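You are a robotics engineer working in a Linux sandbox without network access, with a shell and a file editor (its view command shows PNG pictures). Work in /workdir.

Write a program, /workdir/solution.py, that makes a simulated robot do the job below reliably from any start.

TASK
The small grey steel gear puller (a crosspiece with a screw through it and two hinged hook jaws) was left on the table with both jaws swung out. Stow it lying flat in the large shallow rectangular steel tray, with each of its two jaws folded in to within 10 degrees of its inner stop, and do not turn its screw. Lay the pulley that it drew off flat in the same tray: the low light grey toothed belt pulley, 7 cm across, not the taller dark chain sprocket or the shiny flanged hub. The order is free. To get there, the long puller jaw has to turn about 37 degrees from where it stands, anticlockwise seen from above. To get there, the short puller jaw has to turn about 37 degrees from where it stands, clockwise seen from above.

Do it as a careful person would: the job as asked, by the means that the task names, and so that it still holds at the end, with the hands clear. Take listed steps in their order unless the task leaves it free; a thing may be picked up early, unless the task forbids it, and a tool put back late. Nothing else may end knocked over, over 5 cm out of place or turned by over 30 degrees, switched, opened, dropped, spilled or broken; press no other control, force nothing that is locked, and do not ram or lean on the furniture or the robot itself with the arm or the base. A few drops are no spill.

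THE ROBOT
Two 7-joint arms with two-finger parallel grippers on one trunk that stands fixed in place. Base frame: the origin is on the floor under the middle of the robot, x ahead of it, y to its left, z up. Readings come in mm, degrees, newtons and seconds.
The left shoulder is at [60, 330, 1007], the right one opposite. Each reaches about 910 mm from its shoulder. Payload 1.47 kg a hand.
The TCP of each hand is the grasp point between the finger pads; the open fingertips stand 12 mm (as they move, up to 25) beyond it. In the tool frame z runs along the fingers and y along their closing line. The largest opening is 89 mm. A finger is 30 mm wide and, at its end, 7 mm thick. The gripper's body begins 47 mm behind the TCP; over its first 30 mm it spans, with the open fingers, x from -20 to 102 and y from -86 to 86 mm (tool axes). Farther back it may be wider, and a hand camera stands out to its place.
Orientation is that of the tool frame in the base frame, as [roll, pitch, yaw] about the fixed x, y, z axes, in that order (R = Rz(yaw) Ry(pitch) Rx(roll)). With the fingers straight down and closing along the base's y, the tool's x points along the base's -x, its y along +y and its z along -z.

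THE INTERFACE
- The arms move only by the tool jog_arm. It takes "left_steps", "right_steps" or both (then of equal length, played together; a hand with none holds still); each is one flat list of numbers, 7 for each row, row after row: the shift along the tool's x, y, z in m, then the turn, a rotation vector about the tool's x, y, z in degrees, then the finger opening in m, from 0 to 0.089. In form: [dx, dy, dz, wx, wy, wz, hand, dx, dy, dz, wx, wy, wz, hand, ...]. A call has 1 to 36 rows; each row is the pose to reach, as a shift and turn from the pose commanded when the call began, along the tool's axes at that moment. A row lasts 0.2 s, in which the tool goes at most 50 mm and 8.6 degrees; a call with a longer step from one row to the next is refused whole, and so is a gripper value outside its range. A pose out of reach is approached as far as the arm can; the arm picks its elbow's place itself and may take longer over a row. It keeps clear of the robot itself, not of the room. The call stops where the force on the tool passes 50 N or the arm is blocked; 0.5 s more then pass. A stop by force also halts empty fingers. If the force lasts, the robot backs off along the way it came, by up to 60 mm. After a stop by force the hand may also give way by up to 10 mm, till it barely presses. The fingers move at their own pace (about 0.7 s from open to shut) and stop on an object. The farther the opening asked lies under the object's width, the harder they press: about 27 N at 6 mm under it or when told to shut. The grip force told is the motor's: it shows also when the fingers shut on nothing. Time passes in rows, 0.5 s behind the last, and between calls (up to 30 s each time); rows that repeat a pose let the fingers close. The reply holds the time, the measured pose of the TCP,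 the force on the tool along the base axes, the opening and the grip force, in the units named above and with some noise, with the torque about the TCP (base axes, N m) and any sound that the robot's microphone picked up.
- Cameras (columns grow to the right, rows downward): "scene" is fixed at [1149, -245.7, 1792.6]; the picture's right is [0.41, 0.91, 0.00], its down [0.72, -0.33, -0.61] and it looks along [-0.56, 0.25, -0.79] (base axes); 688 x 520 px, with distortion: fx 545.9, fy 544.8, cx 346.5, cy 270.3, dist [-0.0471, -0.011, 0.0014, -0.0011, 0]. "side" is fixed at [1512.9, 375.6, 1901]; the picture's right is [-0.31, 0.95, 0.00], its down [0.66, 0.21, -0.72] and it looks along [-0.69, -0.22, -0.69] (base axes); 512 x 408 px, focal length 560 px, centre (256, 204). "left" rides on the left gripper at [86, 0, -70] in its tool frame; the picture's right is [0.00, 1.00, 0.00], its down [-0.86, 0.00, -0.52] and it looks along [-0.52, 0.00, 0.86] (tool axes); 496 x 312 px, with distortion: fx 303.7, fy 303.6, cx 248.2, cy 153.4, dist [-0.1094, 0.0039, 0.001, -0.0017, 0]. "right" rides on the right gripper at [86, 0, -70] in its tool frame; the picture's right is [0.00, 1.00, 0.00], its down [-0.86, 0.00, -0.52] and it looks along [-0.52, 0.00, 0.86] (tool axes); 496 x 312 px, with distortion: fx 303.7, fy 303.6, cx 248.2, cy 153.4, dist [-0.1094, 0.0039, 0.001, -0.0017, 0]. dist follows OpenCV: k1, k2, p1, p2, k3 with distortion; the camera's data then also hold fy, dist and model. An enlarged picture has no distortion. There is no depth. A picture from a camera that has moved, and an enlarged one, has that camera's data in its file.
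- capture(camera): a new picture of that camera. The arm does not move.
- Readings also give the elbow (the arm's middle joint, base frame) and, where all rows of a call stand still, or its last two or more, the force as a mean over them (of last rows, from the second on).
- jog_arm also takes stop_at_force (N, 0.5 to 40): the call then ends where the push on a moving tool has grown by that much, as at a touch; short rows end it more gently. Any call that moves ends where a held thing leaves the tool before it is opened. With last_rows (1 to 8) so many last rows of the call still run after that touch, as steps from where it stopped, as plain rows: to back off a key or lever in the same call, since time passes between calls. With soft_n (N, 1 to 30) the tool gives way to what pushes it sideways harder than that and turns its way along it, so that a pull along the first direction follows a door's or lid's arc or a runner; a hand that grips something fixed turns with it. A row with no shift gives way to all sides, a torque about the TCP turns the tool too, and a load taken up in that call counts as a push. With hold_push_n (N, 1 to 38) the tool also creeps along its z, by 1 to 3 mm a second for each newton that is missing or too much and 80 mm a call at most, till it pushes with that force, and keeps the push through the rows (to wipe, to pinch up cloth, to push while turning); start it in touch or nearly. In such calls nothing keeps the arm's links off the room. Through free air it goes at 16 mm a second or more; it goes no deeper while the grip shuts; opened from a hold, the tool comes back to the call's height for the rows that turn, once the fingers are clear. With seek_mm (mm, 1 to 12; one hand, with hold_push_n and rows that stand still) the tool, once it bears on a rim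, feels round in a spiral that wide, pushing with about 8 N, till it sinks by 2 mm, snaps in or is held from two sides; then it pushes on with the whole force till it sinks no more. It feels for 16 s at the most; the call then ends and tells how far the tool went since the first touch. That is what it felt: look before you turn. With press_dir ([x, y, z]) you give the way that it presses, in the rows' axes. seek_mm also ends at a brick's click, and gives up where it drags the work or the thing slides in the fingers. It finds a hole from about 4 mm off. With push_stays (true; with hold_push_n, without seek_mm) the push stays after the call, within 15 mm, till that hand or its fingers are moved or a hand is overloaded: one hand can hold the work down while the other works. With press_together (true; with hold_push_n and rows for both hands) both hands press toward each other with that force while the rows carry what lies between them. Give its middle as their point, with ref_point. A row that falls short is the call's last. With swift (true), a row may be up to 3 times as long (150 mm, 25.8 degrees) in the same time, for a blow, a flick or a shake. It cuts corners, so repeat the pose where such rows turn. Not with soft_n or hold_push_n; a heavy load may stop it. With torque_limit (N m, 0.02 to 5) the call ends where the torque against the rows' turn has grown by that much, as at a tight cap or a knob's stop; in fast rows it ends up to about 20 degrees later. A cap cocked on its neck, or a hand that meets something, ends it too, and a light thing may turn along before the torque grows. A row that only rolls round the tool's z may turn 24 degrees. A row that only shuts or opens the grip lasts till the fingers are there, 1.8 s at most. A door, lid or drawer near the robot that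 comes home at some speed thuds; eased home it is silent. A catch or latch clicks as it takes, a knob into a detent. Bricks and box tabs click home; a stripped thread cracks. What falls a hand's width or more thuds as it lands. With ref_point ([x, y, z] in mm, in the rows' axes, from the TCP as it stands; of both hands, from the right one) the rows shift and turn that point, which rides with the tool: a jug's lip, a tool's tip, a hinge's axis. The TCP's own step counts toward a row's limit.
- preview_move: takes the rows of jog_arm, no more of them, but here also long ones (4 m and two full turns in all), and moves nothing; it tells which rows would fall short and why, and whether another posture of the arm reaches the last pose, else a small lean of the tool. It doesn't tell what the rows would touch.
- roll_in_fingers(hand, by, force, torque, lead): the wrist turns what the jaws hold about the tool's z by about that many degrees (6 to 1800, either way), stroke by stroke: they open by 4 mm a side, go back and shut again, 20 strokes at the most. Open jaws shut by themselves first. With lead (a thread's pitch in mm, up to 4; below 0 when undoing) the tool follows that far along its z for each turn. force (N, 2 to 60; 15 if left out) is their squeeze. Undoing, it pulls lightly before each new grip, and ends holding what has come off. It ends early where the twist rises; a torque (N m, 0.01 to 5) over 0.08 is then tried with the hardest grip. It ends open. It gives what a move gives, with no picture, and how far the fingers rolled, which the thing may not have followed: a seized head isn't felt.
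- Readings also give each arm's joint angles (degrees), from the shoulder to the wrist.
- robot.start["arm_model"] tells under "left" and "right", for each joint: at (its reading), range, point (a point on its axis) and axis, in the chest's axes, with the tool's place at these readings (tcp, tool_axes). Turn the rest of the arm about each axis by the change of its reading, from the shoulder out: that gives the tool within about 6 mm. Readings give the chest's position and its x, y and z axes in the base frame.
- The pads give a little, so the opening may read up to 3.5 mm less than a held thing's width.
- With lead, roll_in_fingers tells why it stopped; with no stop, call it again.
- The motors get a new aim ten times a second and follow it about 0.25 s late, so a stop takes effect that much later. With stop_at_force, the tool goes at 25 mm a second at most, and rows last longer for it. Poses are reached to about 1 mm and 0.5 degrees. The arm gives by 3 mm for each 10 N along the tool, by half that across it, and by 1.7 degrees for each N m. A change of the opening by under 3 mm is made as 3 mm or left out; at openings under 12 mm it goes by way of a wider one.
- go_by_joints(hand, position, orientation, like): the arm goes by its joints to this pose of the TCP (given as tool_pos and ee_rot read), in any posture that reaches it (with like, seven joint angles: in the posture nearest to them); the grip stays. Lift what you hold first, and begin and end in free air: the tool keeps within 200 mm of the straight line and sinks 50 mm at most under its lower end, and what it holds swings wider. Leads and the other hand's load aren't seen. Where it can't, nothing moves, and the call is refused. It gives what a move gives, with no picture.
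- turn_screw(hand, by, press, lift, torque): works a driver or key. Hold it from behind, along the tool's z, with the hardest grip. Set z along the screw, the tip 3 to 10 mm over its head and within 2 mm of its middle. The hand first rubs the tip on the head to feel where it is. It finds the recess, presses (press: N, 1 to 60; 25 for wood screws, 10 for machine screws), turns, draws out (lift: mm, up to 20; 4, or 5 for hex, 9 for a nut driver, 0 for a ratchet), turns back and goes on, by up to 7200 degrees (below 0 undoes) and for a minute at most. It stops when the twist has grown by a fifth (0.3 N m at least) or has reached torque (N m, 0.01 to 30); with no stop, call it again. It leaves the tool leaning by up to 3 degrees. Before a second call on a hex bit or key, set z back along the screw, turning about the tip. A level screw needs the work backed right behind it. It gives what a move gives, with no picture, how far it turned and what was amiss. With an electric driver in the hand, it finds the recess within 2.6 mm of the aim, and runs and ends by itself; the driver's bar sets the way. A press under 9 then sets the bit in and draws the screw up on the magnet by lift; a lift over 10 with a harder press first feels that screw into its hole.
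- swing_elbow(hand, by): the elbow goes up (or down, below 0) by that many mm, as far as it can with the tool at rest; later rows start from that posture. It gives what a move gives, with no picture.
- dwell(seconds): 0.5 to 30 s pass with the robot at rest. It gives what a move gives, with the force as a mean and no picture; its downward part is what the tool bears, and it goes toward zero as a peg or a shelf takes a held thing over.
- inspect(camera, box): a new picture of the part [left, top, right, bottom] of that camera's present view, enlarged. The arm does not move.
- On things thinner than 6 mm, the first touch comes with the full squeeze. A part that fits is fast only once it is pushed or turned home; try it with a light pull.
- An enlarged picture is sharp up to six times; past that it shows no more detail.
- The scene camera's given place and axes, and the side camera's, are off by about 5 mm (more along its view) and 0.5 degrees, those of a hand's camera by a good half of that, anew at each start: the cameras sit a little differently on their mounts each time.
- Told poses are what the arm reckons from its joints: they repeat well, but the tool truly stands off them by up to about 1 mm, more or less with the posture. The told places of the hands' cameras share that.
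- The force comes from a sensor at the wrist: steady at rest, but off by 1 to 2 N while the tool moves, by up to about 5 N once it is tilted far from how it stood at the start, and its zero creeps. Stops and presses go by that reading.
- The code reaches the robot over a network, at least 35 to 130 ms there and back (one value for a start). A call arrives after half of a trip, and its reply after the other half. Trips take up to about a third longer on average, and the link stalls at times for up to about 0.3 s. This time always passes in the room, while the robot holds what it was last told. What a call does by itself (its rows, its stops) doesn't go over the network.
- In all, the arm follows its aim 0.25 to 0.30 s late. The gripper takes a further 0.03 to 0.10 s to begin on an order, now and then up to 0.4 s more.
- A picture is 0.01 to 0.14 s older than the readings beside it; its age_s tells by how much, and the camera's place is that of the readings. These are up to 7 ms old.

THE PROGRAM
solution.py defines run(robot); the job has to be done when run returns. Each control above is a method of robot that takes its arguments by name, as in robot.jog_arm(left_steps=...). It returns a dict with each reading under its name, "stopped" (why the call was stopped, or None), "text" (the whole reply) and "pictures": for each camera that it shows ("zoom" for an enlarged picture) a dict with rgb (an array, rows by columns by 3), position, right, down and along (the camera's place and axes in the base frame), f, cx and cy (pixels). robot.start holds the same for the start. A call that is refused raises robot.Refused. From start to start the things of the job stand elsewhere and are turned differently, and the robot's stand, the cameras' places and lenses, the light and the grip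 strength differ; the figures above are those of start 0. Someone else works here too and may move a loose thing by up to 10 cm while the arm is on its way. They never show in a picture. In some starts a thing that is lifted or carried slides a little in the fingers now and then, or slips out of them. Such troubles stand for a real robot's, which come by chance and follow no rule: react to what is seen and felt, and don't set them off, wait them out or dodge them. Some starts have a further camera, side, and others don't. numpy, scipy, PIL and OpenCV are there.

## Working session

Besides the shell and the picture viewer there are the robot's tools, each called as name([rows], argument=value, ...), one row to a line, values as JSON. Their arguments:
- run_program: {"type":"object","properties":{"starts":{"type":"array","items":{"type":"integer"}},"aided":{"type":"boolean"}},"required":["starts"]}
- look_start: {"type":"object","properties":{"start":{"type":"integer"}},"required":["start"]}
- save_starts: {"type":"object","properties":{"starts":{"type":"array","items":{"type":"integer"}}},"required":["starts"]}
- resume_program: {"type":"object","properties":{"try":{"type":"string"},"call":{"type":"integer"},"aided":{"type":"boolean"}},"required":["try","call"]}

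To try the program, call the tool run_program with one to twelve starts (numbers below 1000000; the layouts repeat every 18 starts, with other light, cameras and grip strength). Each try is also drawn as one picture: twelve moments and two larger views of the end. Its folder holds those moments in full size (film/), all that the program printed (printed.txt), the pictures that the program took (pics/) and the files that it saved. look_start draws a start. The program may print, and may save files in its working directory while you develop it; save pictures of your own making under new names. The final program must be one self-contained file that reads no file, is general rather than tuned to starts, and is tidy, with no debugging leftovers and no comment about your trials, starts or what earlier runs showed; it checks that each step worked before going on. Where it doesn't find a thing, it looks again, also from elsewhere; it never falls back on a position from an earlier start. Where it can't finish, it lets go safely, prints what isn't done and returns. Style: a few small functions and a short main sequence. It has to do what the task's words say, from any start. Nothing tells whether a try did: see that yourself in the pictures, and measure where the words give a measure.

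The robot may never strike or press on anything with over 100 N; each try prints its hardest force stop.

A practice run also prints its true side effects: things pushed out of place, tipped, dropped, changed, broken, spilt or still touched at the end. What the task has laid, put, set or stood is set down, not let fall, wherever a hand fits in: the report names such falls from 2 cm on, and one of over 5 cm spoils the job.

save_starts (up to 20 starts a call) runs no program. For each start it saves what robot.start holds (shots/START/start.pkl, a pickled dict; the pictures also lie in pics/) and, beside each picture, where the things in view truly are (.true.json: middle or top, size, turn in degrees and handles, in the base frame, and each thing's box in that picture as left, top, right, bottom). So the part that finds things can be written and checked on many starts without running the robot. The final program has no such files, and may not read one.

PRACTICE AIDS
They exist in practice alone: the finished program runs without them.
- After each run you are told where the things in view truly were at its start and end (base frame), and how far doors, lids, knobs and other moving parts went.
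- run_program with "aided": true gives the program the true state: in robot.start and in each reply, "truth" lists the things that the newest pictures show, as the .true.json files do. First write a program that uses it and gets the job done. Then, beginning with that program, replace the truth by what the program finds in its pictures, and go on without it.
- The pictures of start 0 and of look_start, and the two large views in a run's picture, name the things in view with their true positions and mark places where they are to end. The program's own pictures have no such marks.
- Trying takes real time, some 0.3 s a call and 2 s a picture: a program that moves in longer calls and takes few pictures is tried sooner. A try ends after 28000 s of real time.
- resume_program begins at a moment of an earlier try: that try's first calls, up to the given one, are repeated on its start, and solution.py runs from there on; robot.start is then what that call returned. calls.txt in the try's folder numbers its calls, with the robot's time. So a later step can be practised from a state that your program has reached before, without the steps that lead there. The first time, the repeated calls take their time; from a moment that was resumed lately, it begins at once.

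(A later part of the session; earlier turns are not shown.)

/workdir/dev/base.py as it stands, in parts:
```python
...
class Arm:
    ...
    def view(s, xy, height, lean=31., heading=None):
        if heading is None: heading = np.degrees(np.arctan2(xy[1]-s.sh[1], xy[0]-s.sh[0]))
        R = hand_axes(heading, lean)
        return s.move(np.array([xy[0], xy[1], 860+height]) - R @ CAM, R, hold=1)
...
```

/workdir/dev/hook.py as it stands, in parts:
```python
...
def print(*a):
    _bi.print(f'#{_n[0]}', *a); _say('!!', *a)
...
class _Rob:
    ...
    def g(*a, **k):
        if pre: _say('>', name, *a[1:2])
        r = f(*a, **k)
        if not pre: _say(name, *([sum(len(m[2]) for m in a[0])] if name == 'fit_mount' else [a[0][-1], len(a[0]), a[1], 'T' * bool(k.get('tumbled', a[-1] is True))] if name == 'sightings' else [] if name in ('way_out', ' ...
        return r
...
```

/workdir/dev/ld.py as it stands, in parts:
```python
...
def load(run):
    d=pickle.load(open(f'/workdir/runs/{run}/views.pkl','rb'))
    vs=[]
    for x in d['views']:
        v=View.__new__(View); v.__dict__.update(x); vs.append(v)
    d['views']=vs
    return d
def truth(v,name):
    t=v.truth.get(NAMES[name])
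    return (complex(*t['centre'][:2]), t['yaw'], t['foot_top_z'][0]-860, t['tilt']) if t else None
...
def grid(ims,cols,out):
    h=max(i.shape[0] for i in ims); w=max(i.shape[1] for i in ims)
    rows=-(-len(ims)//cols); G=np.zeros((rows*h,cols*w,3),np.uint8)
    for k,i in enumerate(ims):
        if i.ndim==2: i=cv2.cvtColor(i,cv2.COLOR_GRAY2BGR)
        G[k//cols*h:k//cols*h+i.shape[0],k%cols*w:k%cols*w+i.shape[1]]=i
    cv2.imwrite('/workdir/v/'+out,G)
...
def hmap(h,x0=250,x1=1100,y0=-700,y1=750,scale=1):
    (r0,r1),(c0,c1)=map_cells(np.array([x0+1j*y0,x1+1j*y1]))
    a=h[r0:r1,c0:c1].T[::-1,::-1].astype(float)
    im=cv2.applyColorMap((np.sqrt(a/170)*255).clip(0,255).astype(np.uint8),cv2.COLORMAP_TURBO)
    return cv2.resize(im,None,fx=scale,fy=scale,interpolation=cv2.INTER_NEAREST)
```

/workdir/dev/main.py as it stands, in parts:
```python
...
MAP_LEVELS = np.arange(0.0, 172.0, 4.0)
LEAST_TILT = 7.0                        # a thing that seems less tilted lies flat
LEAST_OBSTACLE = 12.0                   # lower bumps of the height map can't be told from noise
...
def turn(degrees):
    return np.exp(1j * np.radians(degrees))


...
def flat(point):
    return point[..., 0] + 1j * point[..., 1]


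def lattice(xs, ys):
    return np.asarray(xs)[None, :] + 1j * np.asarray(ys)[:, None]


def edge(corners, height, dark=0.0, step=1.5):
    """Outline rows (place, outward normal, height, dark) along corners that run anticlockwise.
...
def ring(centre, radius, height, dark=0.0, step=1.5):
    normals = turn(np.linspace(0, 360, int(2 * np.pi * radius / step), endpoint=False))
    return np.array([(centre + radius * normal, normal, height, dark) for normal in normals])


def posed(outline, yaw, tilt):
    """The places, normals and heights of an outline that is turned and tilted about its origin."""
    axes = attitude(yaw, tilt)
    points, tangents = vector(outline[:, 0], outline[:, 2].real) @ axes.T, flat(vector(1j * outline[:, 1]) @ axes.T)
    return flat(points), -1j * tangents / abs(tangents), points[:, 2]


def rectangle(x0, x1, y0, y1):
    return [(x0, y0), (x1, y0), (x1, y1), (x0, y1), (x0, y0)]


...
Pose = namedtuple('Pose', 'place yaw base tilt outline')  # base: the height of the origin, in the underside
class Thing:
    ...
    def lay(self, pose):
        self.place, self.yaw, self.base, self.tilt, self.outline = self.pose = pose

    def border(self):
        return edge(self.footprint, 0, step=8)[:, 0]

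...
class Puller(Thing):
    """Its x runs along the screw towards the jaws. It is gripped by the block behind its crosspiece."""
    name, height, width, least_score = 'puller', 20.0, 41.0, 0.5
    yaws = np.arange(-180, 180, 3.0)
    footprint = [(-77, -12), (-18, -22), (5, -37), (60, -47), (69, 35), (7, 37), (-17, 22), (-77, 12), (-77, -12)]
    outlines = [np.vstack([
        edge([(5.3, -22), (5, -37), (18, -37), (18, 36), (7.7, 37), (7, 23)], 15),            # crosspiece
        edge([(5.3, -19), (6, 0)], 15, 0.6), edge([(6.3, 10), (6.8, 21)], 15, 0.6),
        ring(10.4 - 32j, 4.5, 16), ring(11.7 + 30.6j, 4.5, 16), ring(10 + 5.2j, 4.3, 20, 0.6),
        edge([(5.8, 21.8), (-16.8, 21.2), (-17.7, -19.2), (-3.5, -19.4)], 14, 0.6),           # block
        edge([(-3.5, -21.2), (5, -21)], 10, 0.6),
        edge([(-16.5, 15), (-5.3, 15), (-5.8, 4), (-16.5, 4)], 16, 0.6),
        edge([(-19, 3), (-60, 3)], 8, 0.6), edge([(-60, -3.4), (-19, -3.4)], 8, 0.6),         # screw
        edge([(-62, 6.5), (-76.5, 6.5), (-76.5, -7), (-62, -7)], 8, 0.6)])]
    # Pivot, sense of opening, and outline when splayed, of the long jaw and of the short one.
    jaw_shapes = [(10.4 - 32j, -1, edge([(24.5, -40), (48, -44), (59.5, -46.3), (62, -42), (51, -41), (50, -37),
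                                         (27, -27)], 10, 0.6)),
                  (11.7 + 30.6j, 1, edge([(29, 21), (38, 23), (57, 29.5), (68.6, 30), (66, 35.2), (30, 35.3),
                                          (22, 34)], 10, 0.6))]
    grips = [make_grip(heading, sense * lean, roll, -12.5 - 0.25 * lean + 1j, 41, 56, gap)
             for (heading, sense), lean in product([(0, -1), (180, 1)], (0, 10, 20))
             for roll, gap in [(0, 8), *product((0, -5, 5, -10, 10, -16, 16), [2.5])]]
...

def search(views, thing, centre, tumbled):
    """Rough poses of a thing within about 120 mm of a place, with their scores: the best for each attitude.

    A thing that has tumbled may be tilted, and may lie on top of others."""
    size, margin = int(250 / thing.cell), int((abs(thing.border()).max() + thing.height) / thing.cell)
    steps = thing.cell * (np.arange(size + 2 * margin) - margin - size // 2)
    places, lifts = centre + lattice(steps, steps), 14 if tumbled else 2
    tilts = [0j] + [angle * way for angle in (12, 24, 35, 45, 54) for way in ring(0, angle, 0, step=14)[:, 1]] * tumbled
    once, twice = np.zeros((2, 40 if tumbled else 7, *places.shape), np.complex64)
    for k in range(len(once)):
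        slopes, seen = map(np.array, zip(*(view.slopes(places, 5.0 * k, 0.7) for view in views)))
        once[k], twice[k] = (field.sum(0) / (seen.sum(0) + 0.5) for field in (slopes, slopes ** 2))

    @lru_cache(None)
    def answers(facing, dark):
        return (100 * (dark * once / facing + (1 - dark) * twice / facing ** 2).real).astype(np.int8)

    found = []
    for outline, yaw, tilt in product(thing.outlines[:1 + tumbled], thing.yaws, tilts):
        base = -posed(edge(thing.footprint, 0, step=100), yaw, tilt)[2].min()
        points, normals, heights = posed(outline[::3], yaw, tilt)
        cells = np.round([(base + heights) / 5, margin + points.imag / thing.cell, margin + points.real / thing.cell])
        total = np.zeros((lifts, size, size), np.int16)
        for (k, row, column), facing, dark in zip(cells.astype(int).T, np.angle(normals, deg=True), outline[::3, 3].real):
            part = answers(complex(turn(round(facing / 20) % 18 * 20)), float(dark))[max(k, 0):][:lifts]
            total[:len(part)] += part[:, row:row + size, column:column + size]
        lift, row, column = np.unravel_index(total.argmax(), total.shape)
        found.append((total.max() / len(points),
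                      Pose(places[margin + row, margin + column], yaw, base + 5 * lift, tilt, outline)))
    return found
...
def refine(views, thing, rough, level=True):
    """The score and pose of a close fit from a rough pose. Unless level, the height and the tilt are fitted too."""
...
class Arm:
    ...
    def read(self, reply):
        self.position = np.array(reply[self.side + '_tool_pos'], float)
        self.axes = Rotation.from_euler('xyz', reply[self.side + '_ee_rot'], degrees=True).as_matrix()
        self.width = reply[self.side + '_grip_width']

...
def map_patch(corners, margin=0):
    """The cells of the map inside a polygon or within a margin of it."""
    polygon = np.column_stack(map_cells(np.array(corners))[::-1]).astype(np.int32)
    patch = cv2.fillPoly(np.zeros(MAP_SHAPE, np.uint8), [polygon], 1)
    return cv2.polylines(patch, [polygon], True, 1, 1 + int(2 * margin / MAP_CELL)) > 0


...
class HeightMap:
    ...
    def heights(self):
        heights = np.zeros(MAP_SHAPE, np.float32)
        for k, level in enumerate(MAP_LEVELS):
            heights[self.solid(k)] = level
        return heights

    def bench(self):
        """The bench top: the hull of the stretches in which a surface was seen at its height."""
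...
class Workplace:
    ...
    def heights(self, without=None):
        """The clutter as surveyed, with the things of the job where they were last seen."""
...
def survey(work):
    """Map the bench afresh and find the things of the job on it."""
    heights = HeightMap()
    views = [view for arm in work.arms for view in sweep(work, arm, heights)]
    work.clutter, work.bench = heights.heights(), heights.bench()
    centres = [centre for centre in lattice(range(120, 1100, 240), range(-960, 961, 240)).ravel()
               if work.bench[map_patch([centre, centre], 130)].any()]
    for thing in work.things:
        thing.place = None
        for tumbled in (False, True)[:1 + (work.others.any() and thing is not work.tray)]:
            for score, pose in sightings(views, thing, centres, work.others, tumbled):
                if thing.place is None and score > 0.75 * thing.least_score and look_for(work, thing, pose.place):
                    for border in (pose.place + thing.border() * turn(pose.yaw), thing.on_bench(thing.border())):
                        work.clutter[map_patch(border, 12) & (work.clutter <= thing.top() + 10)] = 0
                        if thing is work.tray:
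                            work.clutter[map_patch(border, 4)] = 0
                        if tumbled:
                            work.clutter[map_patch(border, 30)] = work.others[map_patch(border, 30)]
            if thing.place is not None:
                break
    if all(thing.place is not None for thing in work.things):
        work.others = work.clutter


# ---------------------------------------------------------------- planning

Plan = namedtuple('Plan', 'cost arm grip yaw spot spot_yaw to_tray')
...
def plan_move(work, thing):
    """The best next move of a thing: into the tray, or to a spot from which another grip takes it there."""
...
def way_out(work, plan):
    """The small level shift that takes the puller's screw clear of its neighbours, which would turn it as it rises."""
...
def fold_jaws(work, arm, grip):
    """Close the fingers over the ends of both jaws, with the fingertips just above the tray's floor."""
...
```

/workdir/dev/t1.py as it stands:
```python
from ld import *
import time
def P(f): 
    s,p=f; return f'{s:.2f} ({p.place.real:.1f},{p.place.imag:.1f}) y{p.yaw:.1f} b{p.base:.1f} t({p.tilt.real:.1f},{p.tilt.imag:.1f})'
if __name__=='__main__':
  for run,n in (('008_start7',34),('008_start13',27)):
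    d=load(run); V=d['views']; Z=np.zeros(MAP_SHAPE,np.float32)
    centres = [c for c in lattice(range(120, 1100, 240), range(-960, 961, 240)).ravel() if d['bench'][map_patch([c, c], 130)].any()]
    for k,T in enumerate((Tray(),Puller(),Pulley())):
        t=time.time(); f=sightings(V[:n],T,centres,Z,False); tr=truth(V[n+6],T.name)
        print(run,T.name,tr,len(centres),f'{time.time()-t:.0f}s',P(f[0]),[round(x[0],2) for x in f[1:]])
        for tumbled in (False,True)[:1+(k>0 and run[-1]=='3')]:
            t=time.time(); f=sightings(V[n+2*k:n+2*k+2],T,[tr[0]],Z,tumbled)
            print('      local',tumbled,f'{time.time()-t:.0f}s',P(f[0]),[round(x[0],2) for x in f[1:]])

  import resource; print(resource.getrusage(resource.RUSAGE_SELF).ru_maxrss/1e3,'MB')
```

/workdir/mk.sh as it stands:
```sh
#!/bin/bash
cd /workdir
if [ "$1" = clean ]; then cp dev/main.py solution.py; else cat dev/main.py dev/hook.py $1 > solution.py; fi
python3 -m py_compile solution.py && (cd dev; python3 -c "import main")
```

```bash
cd /workdir/dev && python3 - <<'EOF'
s=open('main.py').read()
def rep(a,b,n=1):
    global s
    assert s.count(a)==n,(a,s.count(a))
    s=s.replace(a,b)
rep("if work.bench[map_patch([centre, centre], 130)].any()]","if min(abs(view.place - centre) for view in views) < 250]")
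rep("""    size, margin = int(250 / thing.cell), int((abs(thing.border()).max() + thing.height) / thing.cell)
    steps = thing.cell * (np.arange(size + 2 * margin) - margin - size // 2)
    places, lifts = centre + lattice(steps, steps), 14 if tumbled else 2
    tilts = [0j] + [angle * way for angle in (12, 24, 35, 45, 54) for way in ring(0, angle, 0, step=14)[:, 1]] * tumbled
    once, twice = np.zeros((2, 40 if tumbled else 7, *places.shape), np.complex64)
    for k in range(len(once)):
""","""    if tumbled:
        cell, levels, lifts, attitudes = 2.0, 36, 14, product(thing.outlines, thing.yaws[::2], TILTS)
    else:
        cell, levels, lifts, attitudes = thing.cell, 7, 2, product([thing.outline], thing.yaws, [0j])
    size, margin = int(250 / cell), int((abs(thing.border()).max() + thing.height) / cell)
    steps = cell * (np.arange(size + 2 * margin) - margin - size // 2)
    places, corners = centre + lattice(steps, steps), edge(thing.footprint, 0, step=100)
    once, twice = np.zeros((2, levels, *places.shape), np.complex64)
    for k in range(levels):
""")
rep("product(thing.outlines[:1 + tumbled], thing.yaws, tilts):","attitudes:")
rep("-posed(edge(thing.footprint, 0, step=100), yaw, tilt)","-posed(corners, yaw, tilt)")
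rep("margin + points.imag / thing.cell, margin + points.real / thing.cell]","margin + points.imag / cell, margin + points.real / cell]")
rep("def search(views","TILTS = [0j, *np.vstack([ring(0, angle, 0, step=14) for angle in (13, 26, 38, 50)])[:, 0]]\n\n\ndef search(views")
open('main.py','w').write(s)
EOF
cat > t2.py <<'EOF'
from t1 import *
import re,sys
rows={'puller':[],'pulley':[],'tray':[]}; one={'puller':[],'pulley':[],'tray':[]}
for run in sys.argv[1:]:
    d=load(run); V=d['views']
    for l in open(f'../runs/{run}/log.txt'):
        m=re.search(r'sightings \[v(\d+) v(\d+)\] (\w+)',l); m2=re.search(r'sightings v(\d+) 2 (\w+)',l); m1=re.search(r'refine1 \[v(\d+)\] (\w+)',l)
        if m or m2:
            k,name=(int(m[2]),m[3]) if m else (int(m2[1]),m2[2]); T={'tray':Tray,'puller':Puller,'pulley':Pulley}[name]()
            p,y,b,t=truth(V[k],name)
            if t>2 or abs(p-V[k].place)>170: continue
            po=Pose(p,y,b,0j,T.outline)
            s1,f=refine(V[k-1:k+1],T,po,False); s0,g=refine(V[k-1:k+1],T,po)
            tl=f.tilt/turn(y if name=='puller' else 0)
            rows[name].append([s0,s1-s0,abs(g.place-p),f.base-b,tl.real,tl.imag,abs(tl)])
        if m1:
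            k,name=int(m1[1]),m1[2]; T={'tray':Tray,'puller':Puller,'pulley':Pulley}[name]()
            p,y,b,t=truth(V[k],name); s0,g=refine([V[k]],T,Pose(p,y,b,0j,T.outline))
            if t>2: continue
            e=(g.place-p)/((p-V[k].place)/abs(p-V[k].place))
            one[name].append([s0,e.real,e.imag,g.yaw-y])
for D in (rows,one):
  for n,r in D.items():
    r=np.array(r); print(n,len(r),'mean',r.mean(0),'min',r.min(0),'max',r.max(0))
EOF
python3 t2.py 007_start0 008_start12 008_start13 008_start17
```

```text
puller 21 mean [0.66 0.01 1.3  0.59 0.22 3.01 3.5 ] min [ 0.63  0.    0.2  -0.93 -2.45  1.33  1.94] max [0.69 0.03 2.37 1.78 3.11 4.94 5.2 ]
pulley 17 mean [0.77 0.01 1.01 0.21 2.03 1.4  3.13] min [ 0.71  0.    0.26 -0.86 -2.86 -1.86  1.62] max [0.86 0.01 1.95 1.28 5.26 3.53 5.29]
tray 11 mean [ 0.88  0.01  1.22 -0.73 -0.16  0.28  0.96] min [ 0.82 -0.04  0.27 -2.39 -2.08 -0.92  0.1 ] max [0.92 0.04 1.97 2.49 0.87 2.07 2.92]
puller 10 mean [0.68 0.17 0.84 0.03] min [ 0.53 -0.94 -0.29 -0.57] max [0.74 1.87 1.88 0.45]
pulley 9 mean [0.82 0.17 0.33 0.  ] min [ 0.67 -1.39 -0.42  0.  ] max [0.87 1.54 1.19 0.  ]
tray 8 mean [0.94 0.08 0.68 0.36] min [ 0.86 -1.98 -2.72 -0.65] max [1.   3.94 3.9  1.81]
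```

```bash
cd /workdir && sed -i 's/(-60, 3)\], 8, 0.6), edge(\[(-60, -3.4), (-19, -3.4)\], 8, 0.6)/(-60, 3)], 9, 0.6), edge([(-60, -3.4), (-19, -3.4)], 9, 0.6)/; s/(-62, -7)\], 8, 0.6)/(-62, -7)], 11, 0.6)/; s/^LEAST_TILT = 7.0/LEAST_TILT = 8.0/' dev/main.py && (cd dev; python3 t2.py 007_start0 008_start12 008_start13 008_start17 | grep puller) && ./mk.sh && cat > lg.sh <<'EOF'
#!/bin/bash
# short log of a run: lg.sh run [from] [to]
awk -v a=${2:-0} -v b=${3:-9999} '{n=substr($2,2)+0} n>=a && n<=b' runs/$1/log.txt | grep -vE ' jog |TRUE|look_for|fit_mount|> pick|> set' | sed -E -e 's/^ *([0-9]+)s //' -e 's/sightings /S /' -e 's/(-> \[\[[^]]*\] \[[0-9.]*).*/\1/' -e 's/ n[0-9]+>/>/' -e 's/[][]//g' -e 's/([0-9][0-9])\.[0-9]+/\1/g' -e 's/  +/ /g'| cut -c1-150
EOF
cat > jg.sh <<'EOF'
#!/bin/bash
# moves of a run: jg.sh run from to
awk -v a=$2 -v b=$3 '{n=substr($2,2)+0} n>=a && n<=b' runs/$1/log.txt | grep -E ' jog |TRUE|!!' | sed -E -e 's/^ *[0-9]+s //' -e 's/ q \[[^]]*\]//' -e 's/ t [0-9.]+ / /' -e 's/ tray \[[^j]*/ /' -e 's/([0-9]\.[0-9])0/\1/g' -e 's/([0-9][0-9])\.[0-9]/\1/g' -e 's/the force on the tool changed.*/touch/' -e 's/; the commanded.*//' -e 's/  +/ /g' | cut -c1-170
EOF
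chmod +x jg.sh
```

```text
puller 21 mean [0.66 0.01 1.31 0.32 0.13 1.63 2.36] min [ 0.64  0.    0.23 -1.2  -2.3  -0.26  0.75] max [0.7  0.01 2.38 1.44 2.87 3.29 3.8 ]
puller 10 mean [0.67 0.2  0.86 0.08] min [ 0.53 -0.99 -0.22 -0.58] max [0.74 1.97 2.02 0.48]
```

run_program(starts=[7,13,15], aided=true)

```text
start 7: the program crashed; ended at 199 s after 101 calls; force stops 0; side effects: none; picture: runs/009_start7/film.png
truly, at the start (base frame, mm): two-jaw gear puller middle [452.0, 537.0, 871.0], turned 18.0 degrees; drip tray top [801.0, 279.0, 864.0], turned 53.0 degrees; long puller jaw middle [493.0, 512.0, 868.0], turned to 35.0 degrees (shut -4.0, open 45.0); short puller jaw middle [476.0, 576.0, 868.0], turned to 35.0 degrees (shut -4.0, open 45.0); toothed timing pulley middle [371.0, 441.0, 873.0], turned -31.0 degrees; split coupling cover middle [469.0, 342.0, 892.0], turned 45.0 degrees; puller forcing screw middle [405.0, 521.0, 868.0], turned to 1440.0 degrees (shut 0.0, open 6912.0); polished stepped shaft middle [531.0, 492.0, 873.0], turned 45.0 degrees; black step pulley middle [285.0, 532.0, 888.0], turned 45.0 degrees; dark v-belt sheave middle [561.0, 426.0, 872.0], turned 45.0 degrees; flanged chain sprocket middle [359.0, 604.0, 887.0], turned 45.0 degrees; pitted thin-wall tube middle [239.0, 598.0, 925.0], turned 45.0 degrees; wide steel tube middle [297.0, 664.0, 924.0], turned 45.0 degrees; bearing inner ring middle [647.0, 536.0, 892.0], turned to 0.0 degrees (shut 0.0, open 360.0); seamed steel pipe middle [360.0, 718.0, 925.0], turned 45.0 degrees; black pillow block bearing middle [646.0, 537.0, 893.0], turned 45.0 degrees
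truly, at the end (base frame, mm): two-jaw gear puller middle [452.0, 537.0, 871.0], turned 18.0 degrees; drip tray top [801.0, 279.0, 864.0], turned 53.0 degrees; long puller jaw middle [493.0, 512.0, 868.0], turned to 35.0 degrees (shut -4.0, open 45.0); short puller jaw middle [476.0, 576.0, 868.0], turned to 35.0 degrees (shut -4.0, open 45.0); toothed timing pulley middle [371.0, 441.0, 873.0], turned -31.0 degrees; puller forcing screw middle [405.0, 521.0, 868.0], turned to 1440.0 degrees (shut 0.0, open 6912.0); flanged chain sprocket middle [359.0, 604.0, 887.0], turned 45.0 degrees; black step pulley middle [285.0, 532.0, 888.0], turned 45.0 degrees; polished stepped shaft middle [531.0, 492.0, 873.0], turned 45.0 degrees; pitted thin-wall tube middle [239.0, 598.0, 925.0], turned 45.0 degrees; split coupling cover middle [469.0, 342.0, 892.0], turned 45.0 degrees; wide steel tube middle [297.0, 664.0, 924.0], turned 45.0 degrees; dark v-belt sheave middle [561.0, 426.0, 872.0], turned 45.0 degrees; seamed steel pipe middle [360.0, 718.0, 925.0], turned 45.0 degrees; bearing inner ring middle [647.0, 536.0, 892.0], turned to 0.0 degrees (shut 0.0, open 360.0); bright flanged hub middle [471.0, 729.0, 886.0], turned 45.0 degrees
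truly, parts that move: long puller jaw turns from -4 (shut) to 45 (open) degrees: 35 at the start, 35 to 35 on the way, 35 at the end; short puller jaw turns from -4 (shut) to 45 (open) degrees: 35 at the start, 35 to 35 on the way, 35 at the end; puller forcing screw turns from 0 (shut) to 6912 (open) degrees: 1440 at the start, 1440 to 1440 on the way, 1440 at the end; bearing inner ring turns from 0 (shut) to 360 (open) degrees: 0 at the start, 0 to 0 on the way, 0 at the end; black valve button slides from 0 (shut) to 4 (open) mm: -0 at the start, -0 to -0 on the way, -0 at the end
Traceback (most recent call last):
  File "solution.py", line 1122, in run
    try: _run(_Rob(robot))
         ~~~~^^^^^^^^^^^^^
  File "solution.py", line 1041, in run
    unsure = next_step(work)
  File "solution.py", line 1026, in next_step
    pick_up(work, thing, plan)
    ~~~~~~~^^^^^^^^^^^^^^^^^^^
  File "solution.py", line 1102, in g
    r = f(*a, **k)
  File "solution.py", line 935, in pick_up
    shift = way_out(work, plan) if thing is work.puller else 0
            ~~~~~~~^^^^^^^^^^^^
  File "solution.py", line 1102, in g
    r = f(*a, **k)
  File "solution.py", line 890, in way_out
    head, border = (room.gap(puller.on_bench(own) + shifts[:, None]).min(1) for own in (puller.head, puller.border()))
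                                                                                        ^^^^^^^^^^^
AttributeError: 'Puller' object has no attribute 'head'

start 13: the program crashed; ended at 171 s after 87 calls; force stops 0; side effects: none; picture: runs/009_start13/film.png
truly, at the start (base frame, mm): two-jaw gear puller middle [582.0, 115.0, 871.0], turned -84.0 degrees; drip tray top [574.0, -320.0, 864.0], turned -57.0 degrees; long puller jaw middle [550.0, 79.0, 868.0], turned to 35.0 degrees (shut -4.0, open 45.0); short puller jaw middle [615.0, 82.0, 868.0], turned to 35.0 degrees (shut -4.0, open 45.0); toothed timing pulley middle [690.0, 116.0, 873.0], turned -90.0 degrees; pitted thin-wall tube middle [542.0, 304.0, 925.0], turned 0.0 degrees; black step pulley middle [528.0, 224.0, 888.0], turned 0.0 degrees; puller forcing screw middle [577.0, 163.0, 870.0], turned to 1440.0 degrees (shut 0.0, open 6912.0); wide steel tube middle [630.0, 310.0, 924.0], turned 0.0 degrees; flanged chain sprocket middle [631.0, 223.0, 887.0], turned 0.0 degrees; split coupling cover middle [524.0, -40.0, 892.0], turned 0.0 degrees; seamed steel pipe middle [712.0, 303.0, 925.0], turned 0.0 degrees; polished stepped shaft middle [673.0, 22.0, 873.0], turned 0.0 degrees; dark v-belt sheave middle [648.0, -46.0, 872.0], turned 0.0 degrees; stainless drip tray middle [574.0, -320.0, 870.0], turned -57.0 degrees; narrow rusty pipe middle [788.0, 305.0, 925.0], turned 0.0 degrees
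truly, at the end (base frame, mm): two-jaw gear puller middle [582.0, 115.0, 871.0], turned -84.0 degrees; drip tray top [574.0, -320.0, 864.0], turned -57.0 degrees; long puller jaw middle [550.0, 79.0, 868.0], turned to 35.0 degrees (shut -4.0, open 45.0); short puller jaw middle [615.0, 82.0, 868.0], turned to 35.0 degrees (shut -4.0, open 45.0); toothed timing pulley middle [690.0, 116.0, 873.0], turned -90.0 degrees; flanged chain sprocket middle [631.0, 223.0, 887.0], turned 0.0 degrees; wide steel tube middle [630.0, 310.0, 924.0], turned 0.0 degrees; seamed steel pipe middle [712.0, 303.0, 925.0], turned 0.0 degrees; puller forcing screw middle [577.0, 163.0, 870.0], turned to 1440.0 degrees (shut 0.0, open 6912.0); pitted thin-wall tube middle [542.0, 304.0, 925.0], turned 0.0 degrees; black step pulley middle [528.0, 224.0, 888.0], turned 0.0 degrees; narrow rusty pipe middle [788.0, 305.0, 925.0], turned 0.0 degrees; bright flanged hub middle [798.0, 232.0, 886.0], turned 0.0 degrees; polished stepped shaft middle [673.0, 22.0, 873.0], turned 0.0 degrees; corroded stub shaft middle [861.0, 115.0, 874.0], turned 0.0 degrees; dark v-belt sheave middle [648.0, -46.0, 872.0], turned 0.0 degrees
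truly, parts that move: long puller jaw turns from -4 (shut) to 45 (open) degrees: 35 at the start, 35 to 35 on the way, 35 at the end; short puller jaw turns from -4 (shut) to 45 (open) degrees: 35 at the start, 35 to 35 on the way, 35 at the end; puller forcing screw turns from 0 (shut) to 6912 (open) degrees: 1440 at the start, 1440 to 1440 on the way, 1440 at the end; bearing inner ring turns from 0 (shut) to 360 (open) degrees: 0 at the start, 0 to 0 on the way, 0 at the end; black valve button slides from 0 (shut) to 4 (open) mm: -0 at the start, -0 to -0 on the way, -0 at the end
Traceback (most recent call last):
  File "solution.py", line 1122, in run
    try: _run(_Rob(robot))
         ~~~~^^^^^^^^^^^^^
  File "solution.py", line 1041, in run
    unsure = next_step(work)
  File "solution.py", line 1026, in next_step
    pick_up(work, thing, plan)
    ~~~~~~~^^^^^^^^^^^^^^^^^^^
  File "solution.py", line 1102, in g
    r = f(*a, **k)
  File "solution.py", line 935, in pick_up
    shift = way_out(work, plan) if thing is work.puller else 0
            ~~~~~~~^^^^^^^^^^^^
  File "solution.py", line 1102, in g
    r = f(*a, **k)
  File "solution.py", line 890, in way_out
    head, border = (room.gap(puller.on_bench(own) + shifts[:, None]).min(1) for own in (puller.head, puller.border()))
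                                                                                        ^^^^^^^^^^^
AttributeError: 'Puller' object has no attribute 'head'

start 15: the program crashed; ended at 176 s after 86 calls; force stops 0; side effects: none; picture: runs/009_start15/film.png
truly, at the start (base frame, mm): two-jaw gear puller middle [479.0, 193.0, 871.0], turned -19.0 degrees; drip tray top [552.0, -223.0, 864.0], turned 88.0 degrees; long puller jaw middle [497.0, 149.0, 868.0], turned to 33.1 degrees (shut -4.0, open 45.0); short puller jaw middle [523.0, 209.0, 868.0], turned to 35.0 degrees (shut -4.0, open 45.0); toothed timing pulley middle [705.0, 205.0, 873.0], turned 35.0 degrees; pitted thin-wall tube middle [542.0, 404.0, 925.0], turned 0.0 degrees; split coupling cover middle [524.0, 60.0, 892.0], turned 0.0 degrees; black step pulley middle [528.0, 324.0, 888.0], turned 0.0 degrees; wide steel tube middle [630.0, 410.0, 924.0], turned 0.0 degrees; puller forcing screw middle [432.0, 209.0, 868.0], turned to 1440.0 degrees (shut 0.0, open 6912.0); flanged chain sprocket middle [631.0, 323.0, 887.0], turned 0.0 degrees; stainless drip tray middle [552.0, -223.0, 870.0], turned 88.0 degrees; seamed steel pipe middle [712.0, 403.0, 925.0], turned 0.0 degrees; dark v-belt sheave middle [648.0, 54.0, 872.0], turned 0.0 degrees; polished stepped shaft middle [673.0, 122.0, 873.0], turned 0.0 degrees; narrow rusty pipe middle [788.0, 405.0, 925.0], turned 0.0 degrees
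truly, at the end (base frame, mm): two-jaw gear puller middle [479.0, 193.0, 871.0], turned -19.0 degrees; drip tray top [552.0, -223.0, 864.0], turned 88.0 degrees; long puller jaw middle [497.0, 149.0, 868.0], turned to 33.1 degrees (shut -4.0, open 45.0); short puller jaw middle [523.0, 209.0, 868.0], turned to 35.0 degrees (shut -4.0, open 45.0); toothed timing pulley middle [705.0, 205.0, 873.0], turned 35.0 degrees; flanged chain sprocket middle [631.0, 323.0, 887.0], turned 0.0 degrees; wide steel tube middle [630.0, 410.0, 924.0], turned 0.0 degrees; seamed steel pipe middle [712.0, 403.0, 925.0], turned 0.0 degrees; black step pulley middle [528.0, 324.0, 888.0], turned 0.0 degrees; pitted thin-wall tube middle [542.0, 404.0, 925.0], turned 0.0 degrees; polished stepped shaft middle [673.0, 122.0, 873.0], turned 0.0 degrees; narrow rusty pipe middle [788.0, 405.0, 925.0], turned 0.0 degrees; bright flanged hub middle [798.0, 332.0, 886.0], turned 0.0 degrees; dark v-belt sheave middle [648.0, 54.0, 872.0], turned 0.0 degrees; corroded stub shaft middle [861.0, 215.0, 874.0], turned 0.0 degrees; bearing inner ring middle [787.0, 71.0, 892.0], turned to 0.0 degrees (shut 0.0, open 360.0)
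truly, parts that move: long puller jaw turns from -4 (shut) to 45 (open) degrees: 33.1 at the start, 33.1 to 33.1 on the way, 33.1 at the end; short puller jaw turns from -4 (shut) to 45 (open) degrees: 35 at the start, 35 to 35 on the way, 35 at the end; puller forcing screw turns from 0 (shut) to 6912 (open) degrees: 1440 at the start, 1440 to 1440 on the way, 1440 at the end; bearing inner ring turns from 0 (shut) to 360 (open) degrees: 0 at the start, 0 to 0 on the way, 0 at the end; black valve button slides from 0 (shut) to 4 (open) mm: -0 at the start, -0 to -0 on the way, -0 at the end
Traceback (most recent call last):
  File "solution.py", line 1122, in run
    try: _run(_Rob(robot))
         ~~~~^^^^^^^^^^^^^
  File "solution.py", line 1041, in run
    unsure = next_step(work)
  File "solution.py", line 1026, in next_step
    pick_up(work, thing, plan)
    ~~~~~~~^^^^^^^^^^^^^^^^^^^
  File "solution.py", line 1102, in g
    r = f(*a, **k)
  File "solution.py", line 935, in pick_up
    shift = way_out(work, plan) if thing is work.puller else 0
            ~~~~~~~^^^^^^^^^^^^
  File "solution.py", line 1102, in g
    r = f(*a, **k)
  File "solution.py", line 890, in way_out
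    head, border = (room.gap(puller.on_bench(own) + shifts[:, None]).min(1) for own in (puller.head, puller.border()))
                                                                                        ^^^^^^^^^^^
AttributeError: 'Puller' object has no attribute 'head'
```

```bash
cd /workdir/dev && python3 - <<'EOF'
s=open('main.py').read()
a="(-17, 22), (-77, 12), (-77, -12)]\n"
assert a in s
s=s.replace(a,a+"    head = edge(rectangle(-77, -55, -8, 8), 0, step=8)[:, 0]\n")
open('main.py','w').write(s)
EOF
cat > mock.py <<'EOF'
# kinematic smoke test of planning and handling on a saved map: python3 mock.py RUN...
from ld import *
import time
class Rob:
    class Refused(Exception): pass
    def __init__(s,start):
        s.start=start; s.st=dict(start); s.trace=[]
    def jog_arm(s,stop_at_force=None,**kw):
        (k,rows),=kw.items(); side=k[:-6]; rows=np.reshape(rows,(-1,7)); assert len(rows)<=36
        p=np.array(s.st[side+'_tool_pos']); R=Rotation.from_euler('xyz',s.st[side+'_ee_rot'],degrees=True)
        lp,lr=np.zeros(3),Rotation.identity(); stop=None; arm=[a for a in W[0].arms if a.side==side][0]
        for r in rows:
            q=Rotation.from_rotvec(r[3:6],degrees=True)
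            assert np.linalg.norm(r[:3]-lp)<=0.05 and np.degrees((q*lr.inv()).magnitude())<=8.6 and 0<=r[6]<=0.089,r
            lp,lr=r[:3],q; pos=p+R.apply(r[:3])*1000
            if arm.load: s.trace.append((arm.load.thing.name,pos))
        if stop_at_force==6: stop='touch'; pos=pos+[0,0,12]
        w=r[6]*1000
        if abs(w-27)<.01: w=41
        if abs(w-57)<.01 and (arm.load or len(rows)==4): w=70
        s.st.update({side+'_tool_pos':list(pos),side+'_ee_rot':list((R*lr).as_euler('xyz',degrees=True)),side+'_grip_width':w,'stopped':stop})
        return s.st
W=[None]; ims=[]
for run in sys.argv[1:]:
    d=load(run); rob=Rob(d['start']); print(run)
    def survey(work):
        W[0]=work; work.clutter=work.others=d['clutter'].astype(np.float32); work.bench=d['bench']
        for t in work.things:
            p,y,b,_=next(truth(v,t.name) for v in d['views'] if truth(v,t.name)); t.lay(Pose(p,y,0.0,0j,t.outline))
    M.survey=survey; M.look_for=lambda *a,**k: True; M.check_place=lambda arm,t,*a: t.pose
    def pm(work,t):
        t0=time.time(); p=plan_move(work,t)
        print(f'  {t.name} {time.time()-t0:.0f}s cost {p.cost:.1f}',p.arm.side,p.grip[:3],f'h{p.grip.height:.0f} yaw {p.yaw:.0f}',np.round(p.spot or 0),p.spot_yaw,p.to_tray, np.round(way_out(work,p),1) if t is work.puller else ''); return p
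    M.plan_move=pm
    def fj(work,*a): fold_jaws(work,*a); work.puller.jaws=[-4,-4]
    M.fold_jaws=fj
    M.run(rob)
    im=hmap(np.where(d['bench'],W[0].heights()+2,0),200,1000,-560,740)
    for k,(n,p) in enumerate(rob.trace):
        c=(int((740-p[1])/2),int((1000-p[0])/2)); col=(255,255,255) if n=='puller' else (0,0,0)
        cv2.circle(im,c,1,col,-1)
        if k%2==0 and abs(flat(p-rob.trace[k-1][1]))>8: cv2.putText(im,f'{p[2]-885:.0f}',(c[0],c[1]+(10 if n=='puller' else -4)),0,0.3,col,1)
    ims.append(im)
grid(ims,2,'mock.png')
EOF
python3 mock.py 009_start7 009_start13 009_start15 008_start17
```

```text
009_start7
  puller 4s cost 20.5 left (0, -10, 0) h29 yaw 18 (765+281j) 140.0 True 0j
  pulley 3s cost 32.5 left (0, 38, 0) h27 yaw -120 (881+269j) 20.0 True 
009_start13
  puller 8s cost 17.5 right (180, 10, 0) h29 yaw -84 (549-336j) -140.0 True (6.4-6.4j)
  pulley 4s cost 29.0 right (0, 22, 0) h25 yaw 36 (666-296j) 10.0 True 
009_start15
  puller 9s cost 16.7 right (0, 0, 0) h26 yaw -19 (522-232j) 20.0 True (-0-5j)
  pulley 4s cost 26.2 left (0, 30, 0) h26 yaw 52 (633-196j) -10.0 True 
008_start17
  puller 11s cost 41.5 left (0, 0, 10) h32 yaw -92 (586+114j) 0.0 False (-7.8-4.5j)
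  puller 9s cost 16.4 right (0, 0, 0) h26 yaw 0 (536-352j) 10.0 True (2.5-4.3j)
  pulley 4s cost 43.6 left (0, 22, 0) h25 yaw -28 (538+102j) -50.0 False 
  pulley 4s cost 26.6 right (0, 0, 0) h21 yaw 64 (650-360j) 0.0 True 
```

View /workdir/v/mock.png

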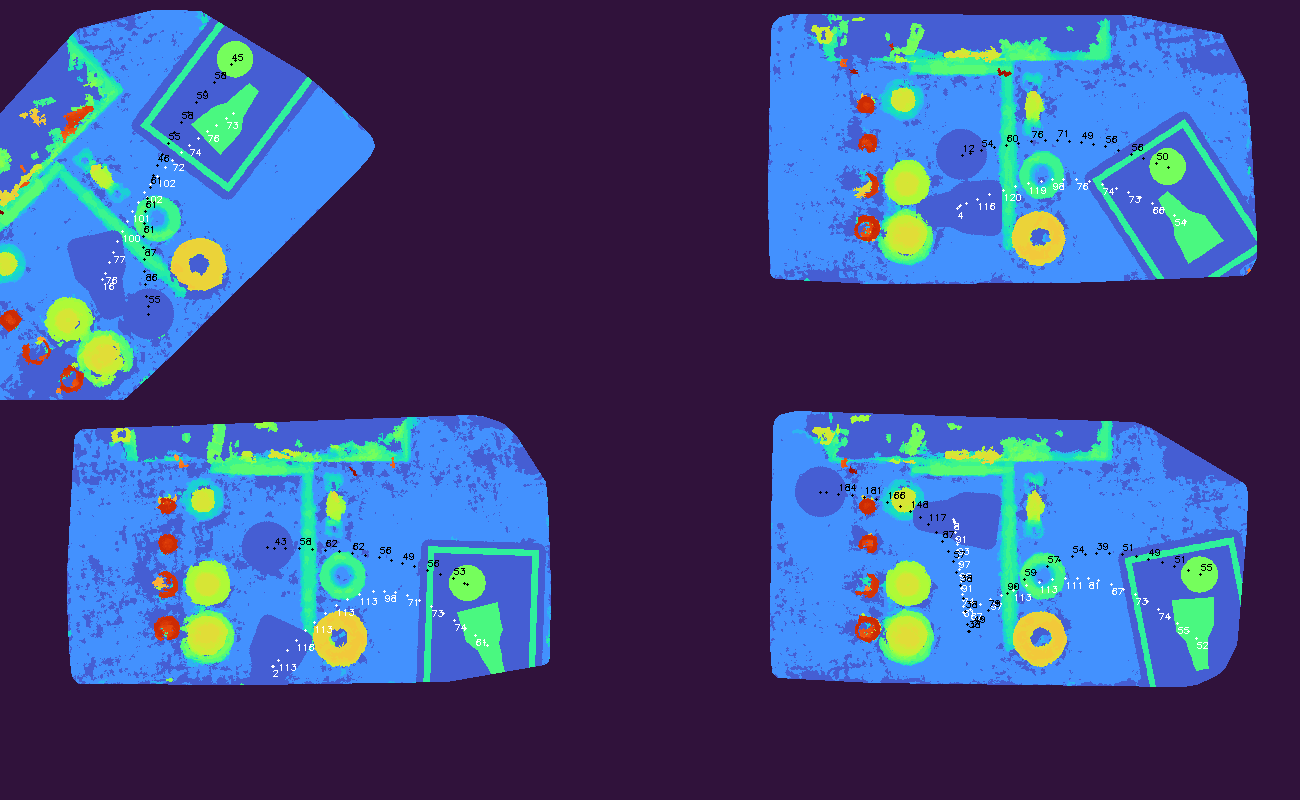

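```bash
cd /workdir && ./mk.sh
```

```text
(no output)
```

run_program(starts=[7,13,15], aided=true)

```text
start 7: the program ran to its end; ended at 325 s after 178 calls; force stops 0; side effects: none; picture: runs/010_start7/film.png
truly, at the start (base frame, mm): two-jaw gear puller middle [452.0, 537.0, 871.0], turned 18.0 degrees; drip tray top [801.0, 279.0, 864.0], turned 53.0 degrees; long puller jaw middle [493.0, 512.0, 868.0], turned to 35.0 degrees (shut -4.0, open 45.0); short puller jaw middle [476.0, 576.0, 868.0], turned to 35.0 degrees (shut -4.0, open 45.0); toothed timing pulley middle [371.0, 441.0, 873.0], turned -31.0 degrees; split coupling cover middle [469.0, 342.0, 892.0], turned 45.0 degrees; puller forcing screw middle [405.0, 521.0, 868.0], turned to 1440.0 degrees (shut 0.0, open 6912.0); polished stepped shaft middle [531.0, 492.0, 873.0], turned 45.0 degrees; black step pulley middle [285.0, 532.0, 888.0], turned 45.0 degrees; dark v-belt sheave middle [561.0, 426.0, 872.0], turned 45.0 degrees; flanged chain sprocket middle [359.0, 604.0, 887.0], turned 45.0 degrees; pitted thin-wall tube middle [239.0, 598.0, 925.0], turned 45.0 degrees; wide steel tube middle [297.0, 664.0, 924.0], turned 45.0 degrees; bearing inner ring middle [647.0, 536.0, 892.0], turned to 0.0 degrees (shut 0.0, open 360.0); seamed steel pipe middle [360.0, 718.0, 925.0], turned 45.0 degrees; black pillow block bearing middle [646.0, 537.0, 893.0], turned 45.0 degrees
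truly, at the end (base frame, mm): two-jaw gear puller middle [764.0, 279.0, 875.0], turned 141.0 degrees; drip tray top [801.0, 279.0, 864.0], turned 53.0 degrees; long puller jaw middle [755.0, 315.0, 872.0], turned to -4.0 degrees (shut -4.0, open 45.0); short puller jaw middle [732.0, 286.0, 872.0], turned to -4.0 degrees (shut -4.0, open 45.0); toothed timing pulley middle [883.0, 255.0, 877.0], turned -134.0 degrees; split coupling cover middle [469.0, 342.0, 892.0], turned 45.0 degrees; black step pulley middle [285.0, 532.0, 888.0], turned 45.0 degrees; pitted thin-wall tube middle [239.0, 598.0, 925.0], turned 45.0 degrees; dark v-belt sheave middle [561.0, 426.0, 872.0], turned 45.0 degrees; polished stepped shaft middle [531.0, 492.0, 873.0], turned 45.0 degrees; flanged chain sprocket middle [359.0, 604.0, 887.0], turned 45.0 degrees; wide steel tube middle [297.0, 664.0, 924.0], turned 45.0 degrees
truly, parts that move: long puller jaw turns from -4 (shut) to 45 (open) degrees: 35 at the start, -4 to 35 on the way, -4 at the end; short puller jaw turns from -4 (shut) to 45 (open) degrees: 35 at the start, -4 to 35 on the way, -4 at the end; puller forcing screw turns from 0 (shut) to 6912 (open) degrees: 1440 at the start, 1440 to 1440 on the way, 1440 at the end; bearing inner ring turns from 0 (shut) to 360 (open) degrees: 0 at the start, 0 to 0 on the way, 0 at the end; black valve button slides from 0 (shut) to 4 (open) mm: -0 at the start, -0 to -0 on the way, -0 at the end; puller screw point slides from 0 (shut) to 24 (open) mm: 5 at the start, 5 to 5 on the way, 5 at the end

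start 13: the program ran to its end; ended at 309 s after 165 calls; force stops 0; side effects: none; picture: runs/010_start13/film.png
truly, at the start (base frame, mm): two-jaw gear puller middle [582.0, 115.0, 871.0], turned -84.0 degrees; drip tray top [574.0, -320.0, 864.0], turned -57.0 degrees; long puller jaw middle [550.0, 79.0, 868.0], turned to 35.0 degrees (shut -4.0, open 45.0); short puller jaw middle [615.0, 82.0, 868.0], turned to 35.0 degrees (shut -4.0, open 45.0); toothed timing pulley middle [690.0, 116.0, 873.0], turned -90.0 degrees; pitted thin-wall tube middle [542.0, 304.0, 925.0], turned 0.0 degrees; black step pulley middle [528.0, 224.0, 888.0], turned 0.0 degrees; puller forcing screw middle [577.0, 163.0, 870.0], turned to 1440.0 degrees (shut 0.0, open 6912.0); wide steel tube middle [630.0, 310.0, 924.0], turned 0.0 degrees; flanged chain sprocket middle [631.0, 223.0, 887.0], turned 0.0 degrees; split coupling cover middle [524.0, -40.0, 892.0], turned 0.0 degrees; seamed steel pipe middle [712.0, 303.0, 925.0], turned 0.0 degrees; polished stepped shaft middle [673.0, 22.0, 873.0], turned 0.0 degrees; dark v-belt sheave middle [648.0, -46.0, 872.0], turned 0.0 degrees; stainless drip tray middle [574.0, -320.0, 870.0], turned -57.0 degrees; narrow rusty pipe middle [788.0, 305.0, 925.0], turned 0.0 degrees
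truly, at the end (base frame, mm): two-jaw gear puller middle [553.0, -335.0, 875.0], turned -139.0 degrees; drip tray top [574.0, -320.0, 864.0], turned -57.0 degrees; long puller jaw middle [517.0, -338.0, 872.0], turned to -4.0 degrees (shut -4.0, open 45.0); short puller jaw middle [540.0, -365.0, 872.0], turned to -4.0 degrees (shut -4.0, open 45.0); toothed timing pulley middle [662.0, -321.0, 877.0], turned 174.0 degrees; pitted thin-wall tube middle [542.0, 304.0, 925.0], turned 0.0 degrees; black step pulley middle [528.0, 225.0, 888.0], turned 0.0 degrees; wide steel tube middle [630.0, 310.0, 924.0], turned 0.0 degrees; stainless drip tray middle [574.0, -320.0, 870.0], turned -57.0 degrees; puller forcing screw middle [590.0, -302.0, 872.0], turned to 1440.0 degrees (shut 0.0, open 6912.0); flanged chain sprocket middle [631.0, 223.0, 887.0], turned 0.0 degrees; split coupling cover middle [524.0, -40.0, 892.0], turned 0.0 degrees; seamed steel pipe middle [712.0, 303.0, 925.0], turned 0.0 degrees
truly, parts that move: long puller jaw turns from -4 (shut) to 45 (open) degrees: 35 at the start, -4 to 35 on the way, -4 at the end; short puller jaw turns from -4 (shut) to 45 (open) degrees: 35 at the start, -4 to 35.1 on the way, -4 at the end; puller forcing screw turns from 0 (shut) to 6912 (open) degrees: 1440 at the start, 1440 to 1440 on the way, 1440 at the end; bearing inner ring turns from 0 (shut) to 360 (open) degrees: 0 at the start, 0 to 0 on the way, 0 at the end; black valve button slides from 0 (shut) to 4 (open) mm: -0 at the start, -0 to -0 on the way, -0 at the end

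start 15: the program ran to its end; ended at 692 s after 417 calls; force stops 0; side effects: none; picture: runs/010_start15/film.png
truly, at the start (base frame, mm): two-jaw gear puller middle [479.0, 193.0, 871.0], turned -19.0 degrees; drip tray top [552.0, -223.0, 864.0], turned 88.0 degrees; long puller jaw middle [497.0, 149.0, 868.0], turned to 33.1 degrees (shut -4.0, open 45.0); short puller jaw middle [523.0, 209.0, 868.0], turned to 35.0 degrees (shut -4.0, open 45.0); toothed timing pulley middle [705.0, 205.0, 873.0], turned 35.0 degrees; pitted thin-wall tube middle [542.0, 404.0, 925.0], turned 0.0 degrees; split coupling cover middle [524.0, 60.0, 892.0], turned 0.0 degrees; black step pulley middle [528.0, 324.0, 888.0], turned 0.0 degrees; wide steel tube middle [630.0, 410.0, 924.0], turned 0.0 degrees; puller forcing screw middle [432.0, 209.0, 868.0], turned to 1440.0 degrees (shut 0.0, open 6912.0); flanged chain sprocket middle [631.0, 323.0, 887.0], turned 0.0 degrees; stainless drip tray middle [552.0, -223.0, 870.0], turned 88.0 degrees; seamed steel pipe middle [712.0, 403.0, 925.0], turned 0.0 degrees; dark v-belt sheave middle [648.0, 54.0, 872.0], turned 0.0 degrees; polished stepped shaft middle [673.0, 122.0, 873.0], turned 0.0 degrees; narrow rusty pipe middle [788.0, 405.0, 925.0], turned 0.0 degrees
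truly, at the end (base frame, mm): two-jaw gear puller middle [521.0, -241.0, 875.0], turned 20.0 degrees; drip tray top [552.0, -223.0, 864.0], turned 88.0 degrees; long puller jaw middle [563.0, -263.0, 872.0], turned to 31.4 degrees (shut -4.0, open 45.0); short puller jaw middle [545.0, -201.0, 872.0], turned to 34.9 degrees (shut -4.0, open 45.0); toothed timing pulley middle [705.0, 205.0, 873.0], turned 35.0 degrees; pitted thin-wall tube middle [542.0, 404.0, 925.0], turned 0.0 degrees; puller forcing screw middle [475.0, -258.0, 872.0], turned to 1440.0 degrees (shut 0.0, open 6912.0); black step pulley middle [528.0, 324.0, 888.0], turned 0.0 degrees; stainless drip tray middle [552.0, -223.0, 870.0], turned 88.0 degrees; wide steel tube middle [630.0, 410.0, 924.0], turned 0.0 degrees; flanged chain sprocket middle [631.0, 323.0, 887.0], turned 0.0 degrees; split coupling cover middle [524.0, 60.0, 892.0], turned 0.0 degrees; seamed steel pipe middle [712.0, 403.0, 925.0], turned 0.0 degrees
truly, parts that move: long puller jaw turns from -4 (shut) to 45 (open) degrees: 33.1 at the start, 31.4 to 33.1 on the way, 31.4 at the end; short puller jaw turns from -4 (shut) to 45 (open) degrees: 35 at the start, 34.9 to 35 on the way, 34.9 at the end; puller forcing screw turns from 0 (shut) to 6912 (open) degrees: 1440 at the start, 1440 to 1440 on the way, 1440 at the end; bearing inner ring turns from 0 (shut) to 360 (open) degrees: 0 at the start, 0 to 0 on the way, 0 at the end; black valve button slides from 0 (shut) to 4 (open) mm: -0 at the start, -0 to -0 on the way, -0 at the end; puller screw point slides from 0 (shut) to 24 (open) mm: 5 at the start, 5 to 5 on the way, 5 at the end
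#115 Looking again: the puller is no longer where it was
#140 Looking again: the puller is no longer where it was
#165 Looking again: the puller is no longer where it was
#190 Looking again: the puller is no longer where it was
#215 Looking again: the puller is no longer where it was
#240 Looking again: the puller is no longer where it was
#265 Looking again: the puller is no longer where it was
#290 Looking again: the puller is no longer where it was
#315 Looking again: the puller is no longer where it was
#340 Looking again: the puller is no longer where it was
#365 Looking again: the puller is no longer where it was
#390 Looking again: the puller is no longer where it was
#415 Looking again: the puller is no longer where it was
#417 Not done: the pulley is not in the tray
#417 Not done: the puller's jaws are not folded in
```

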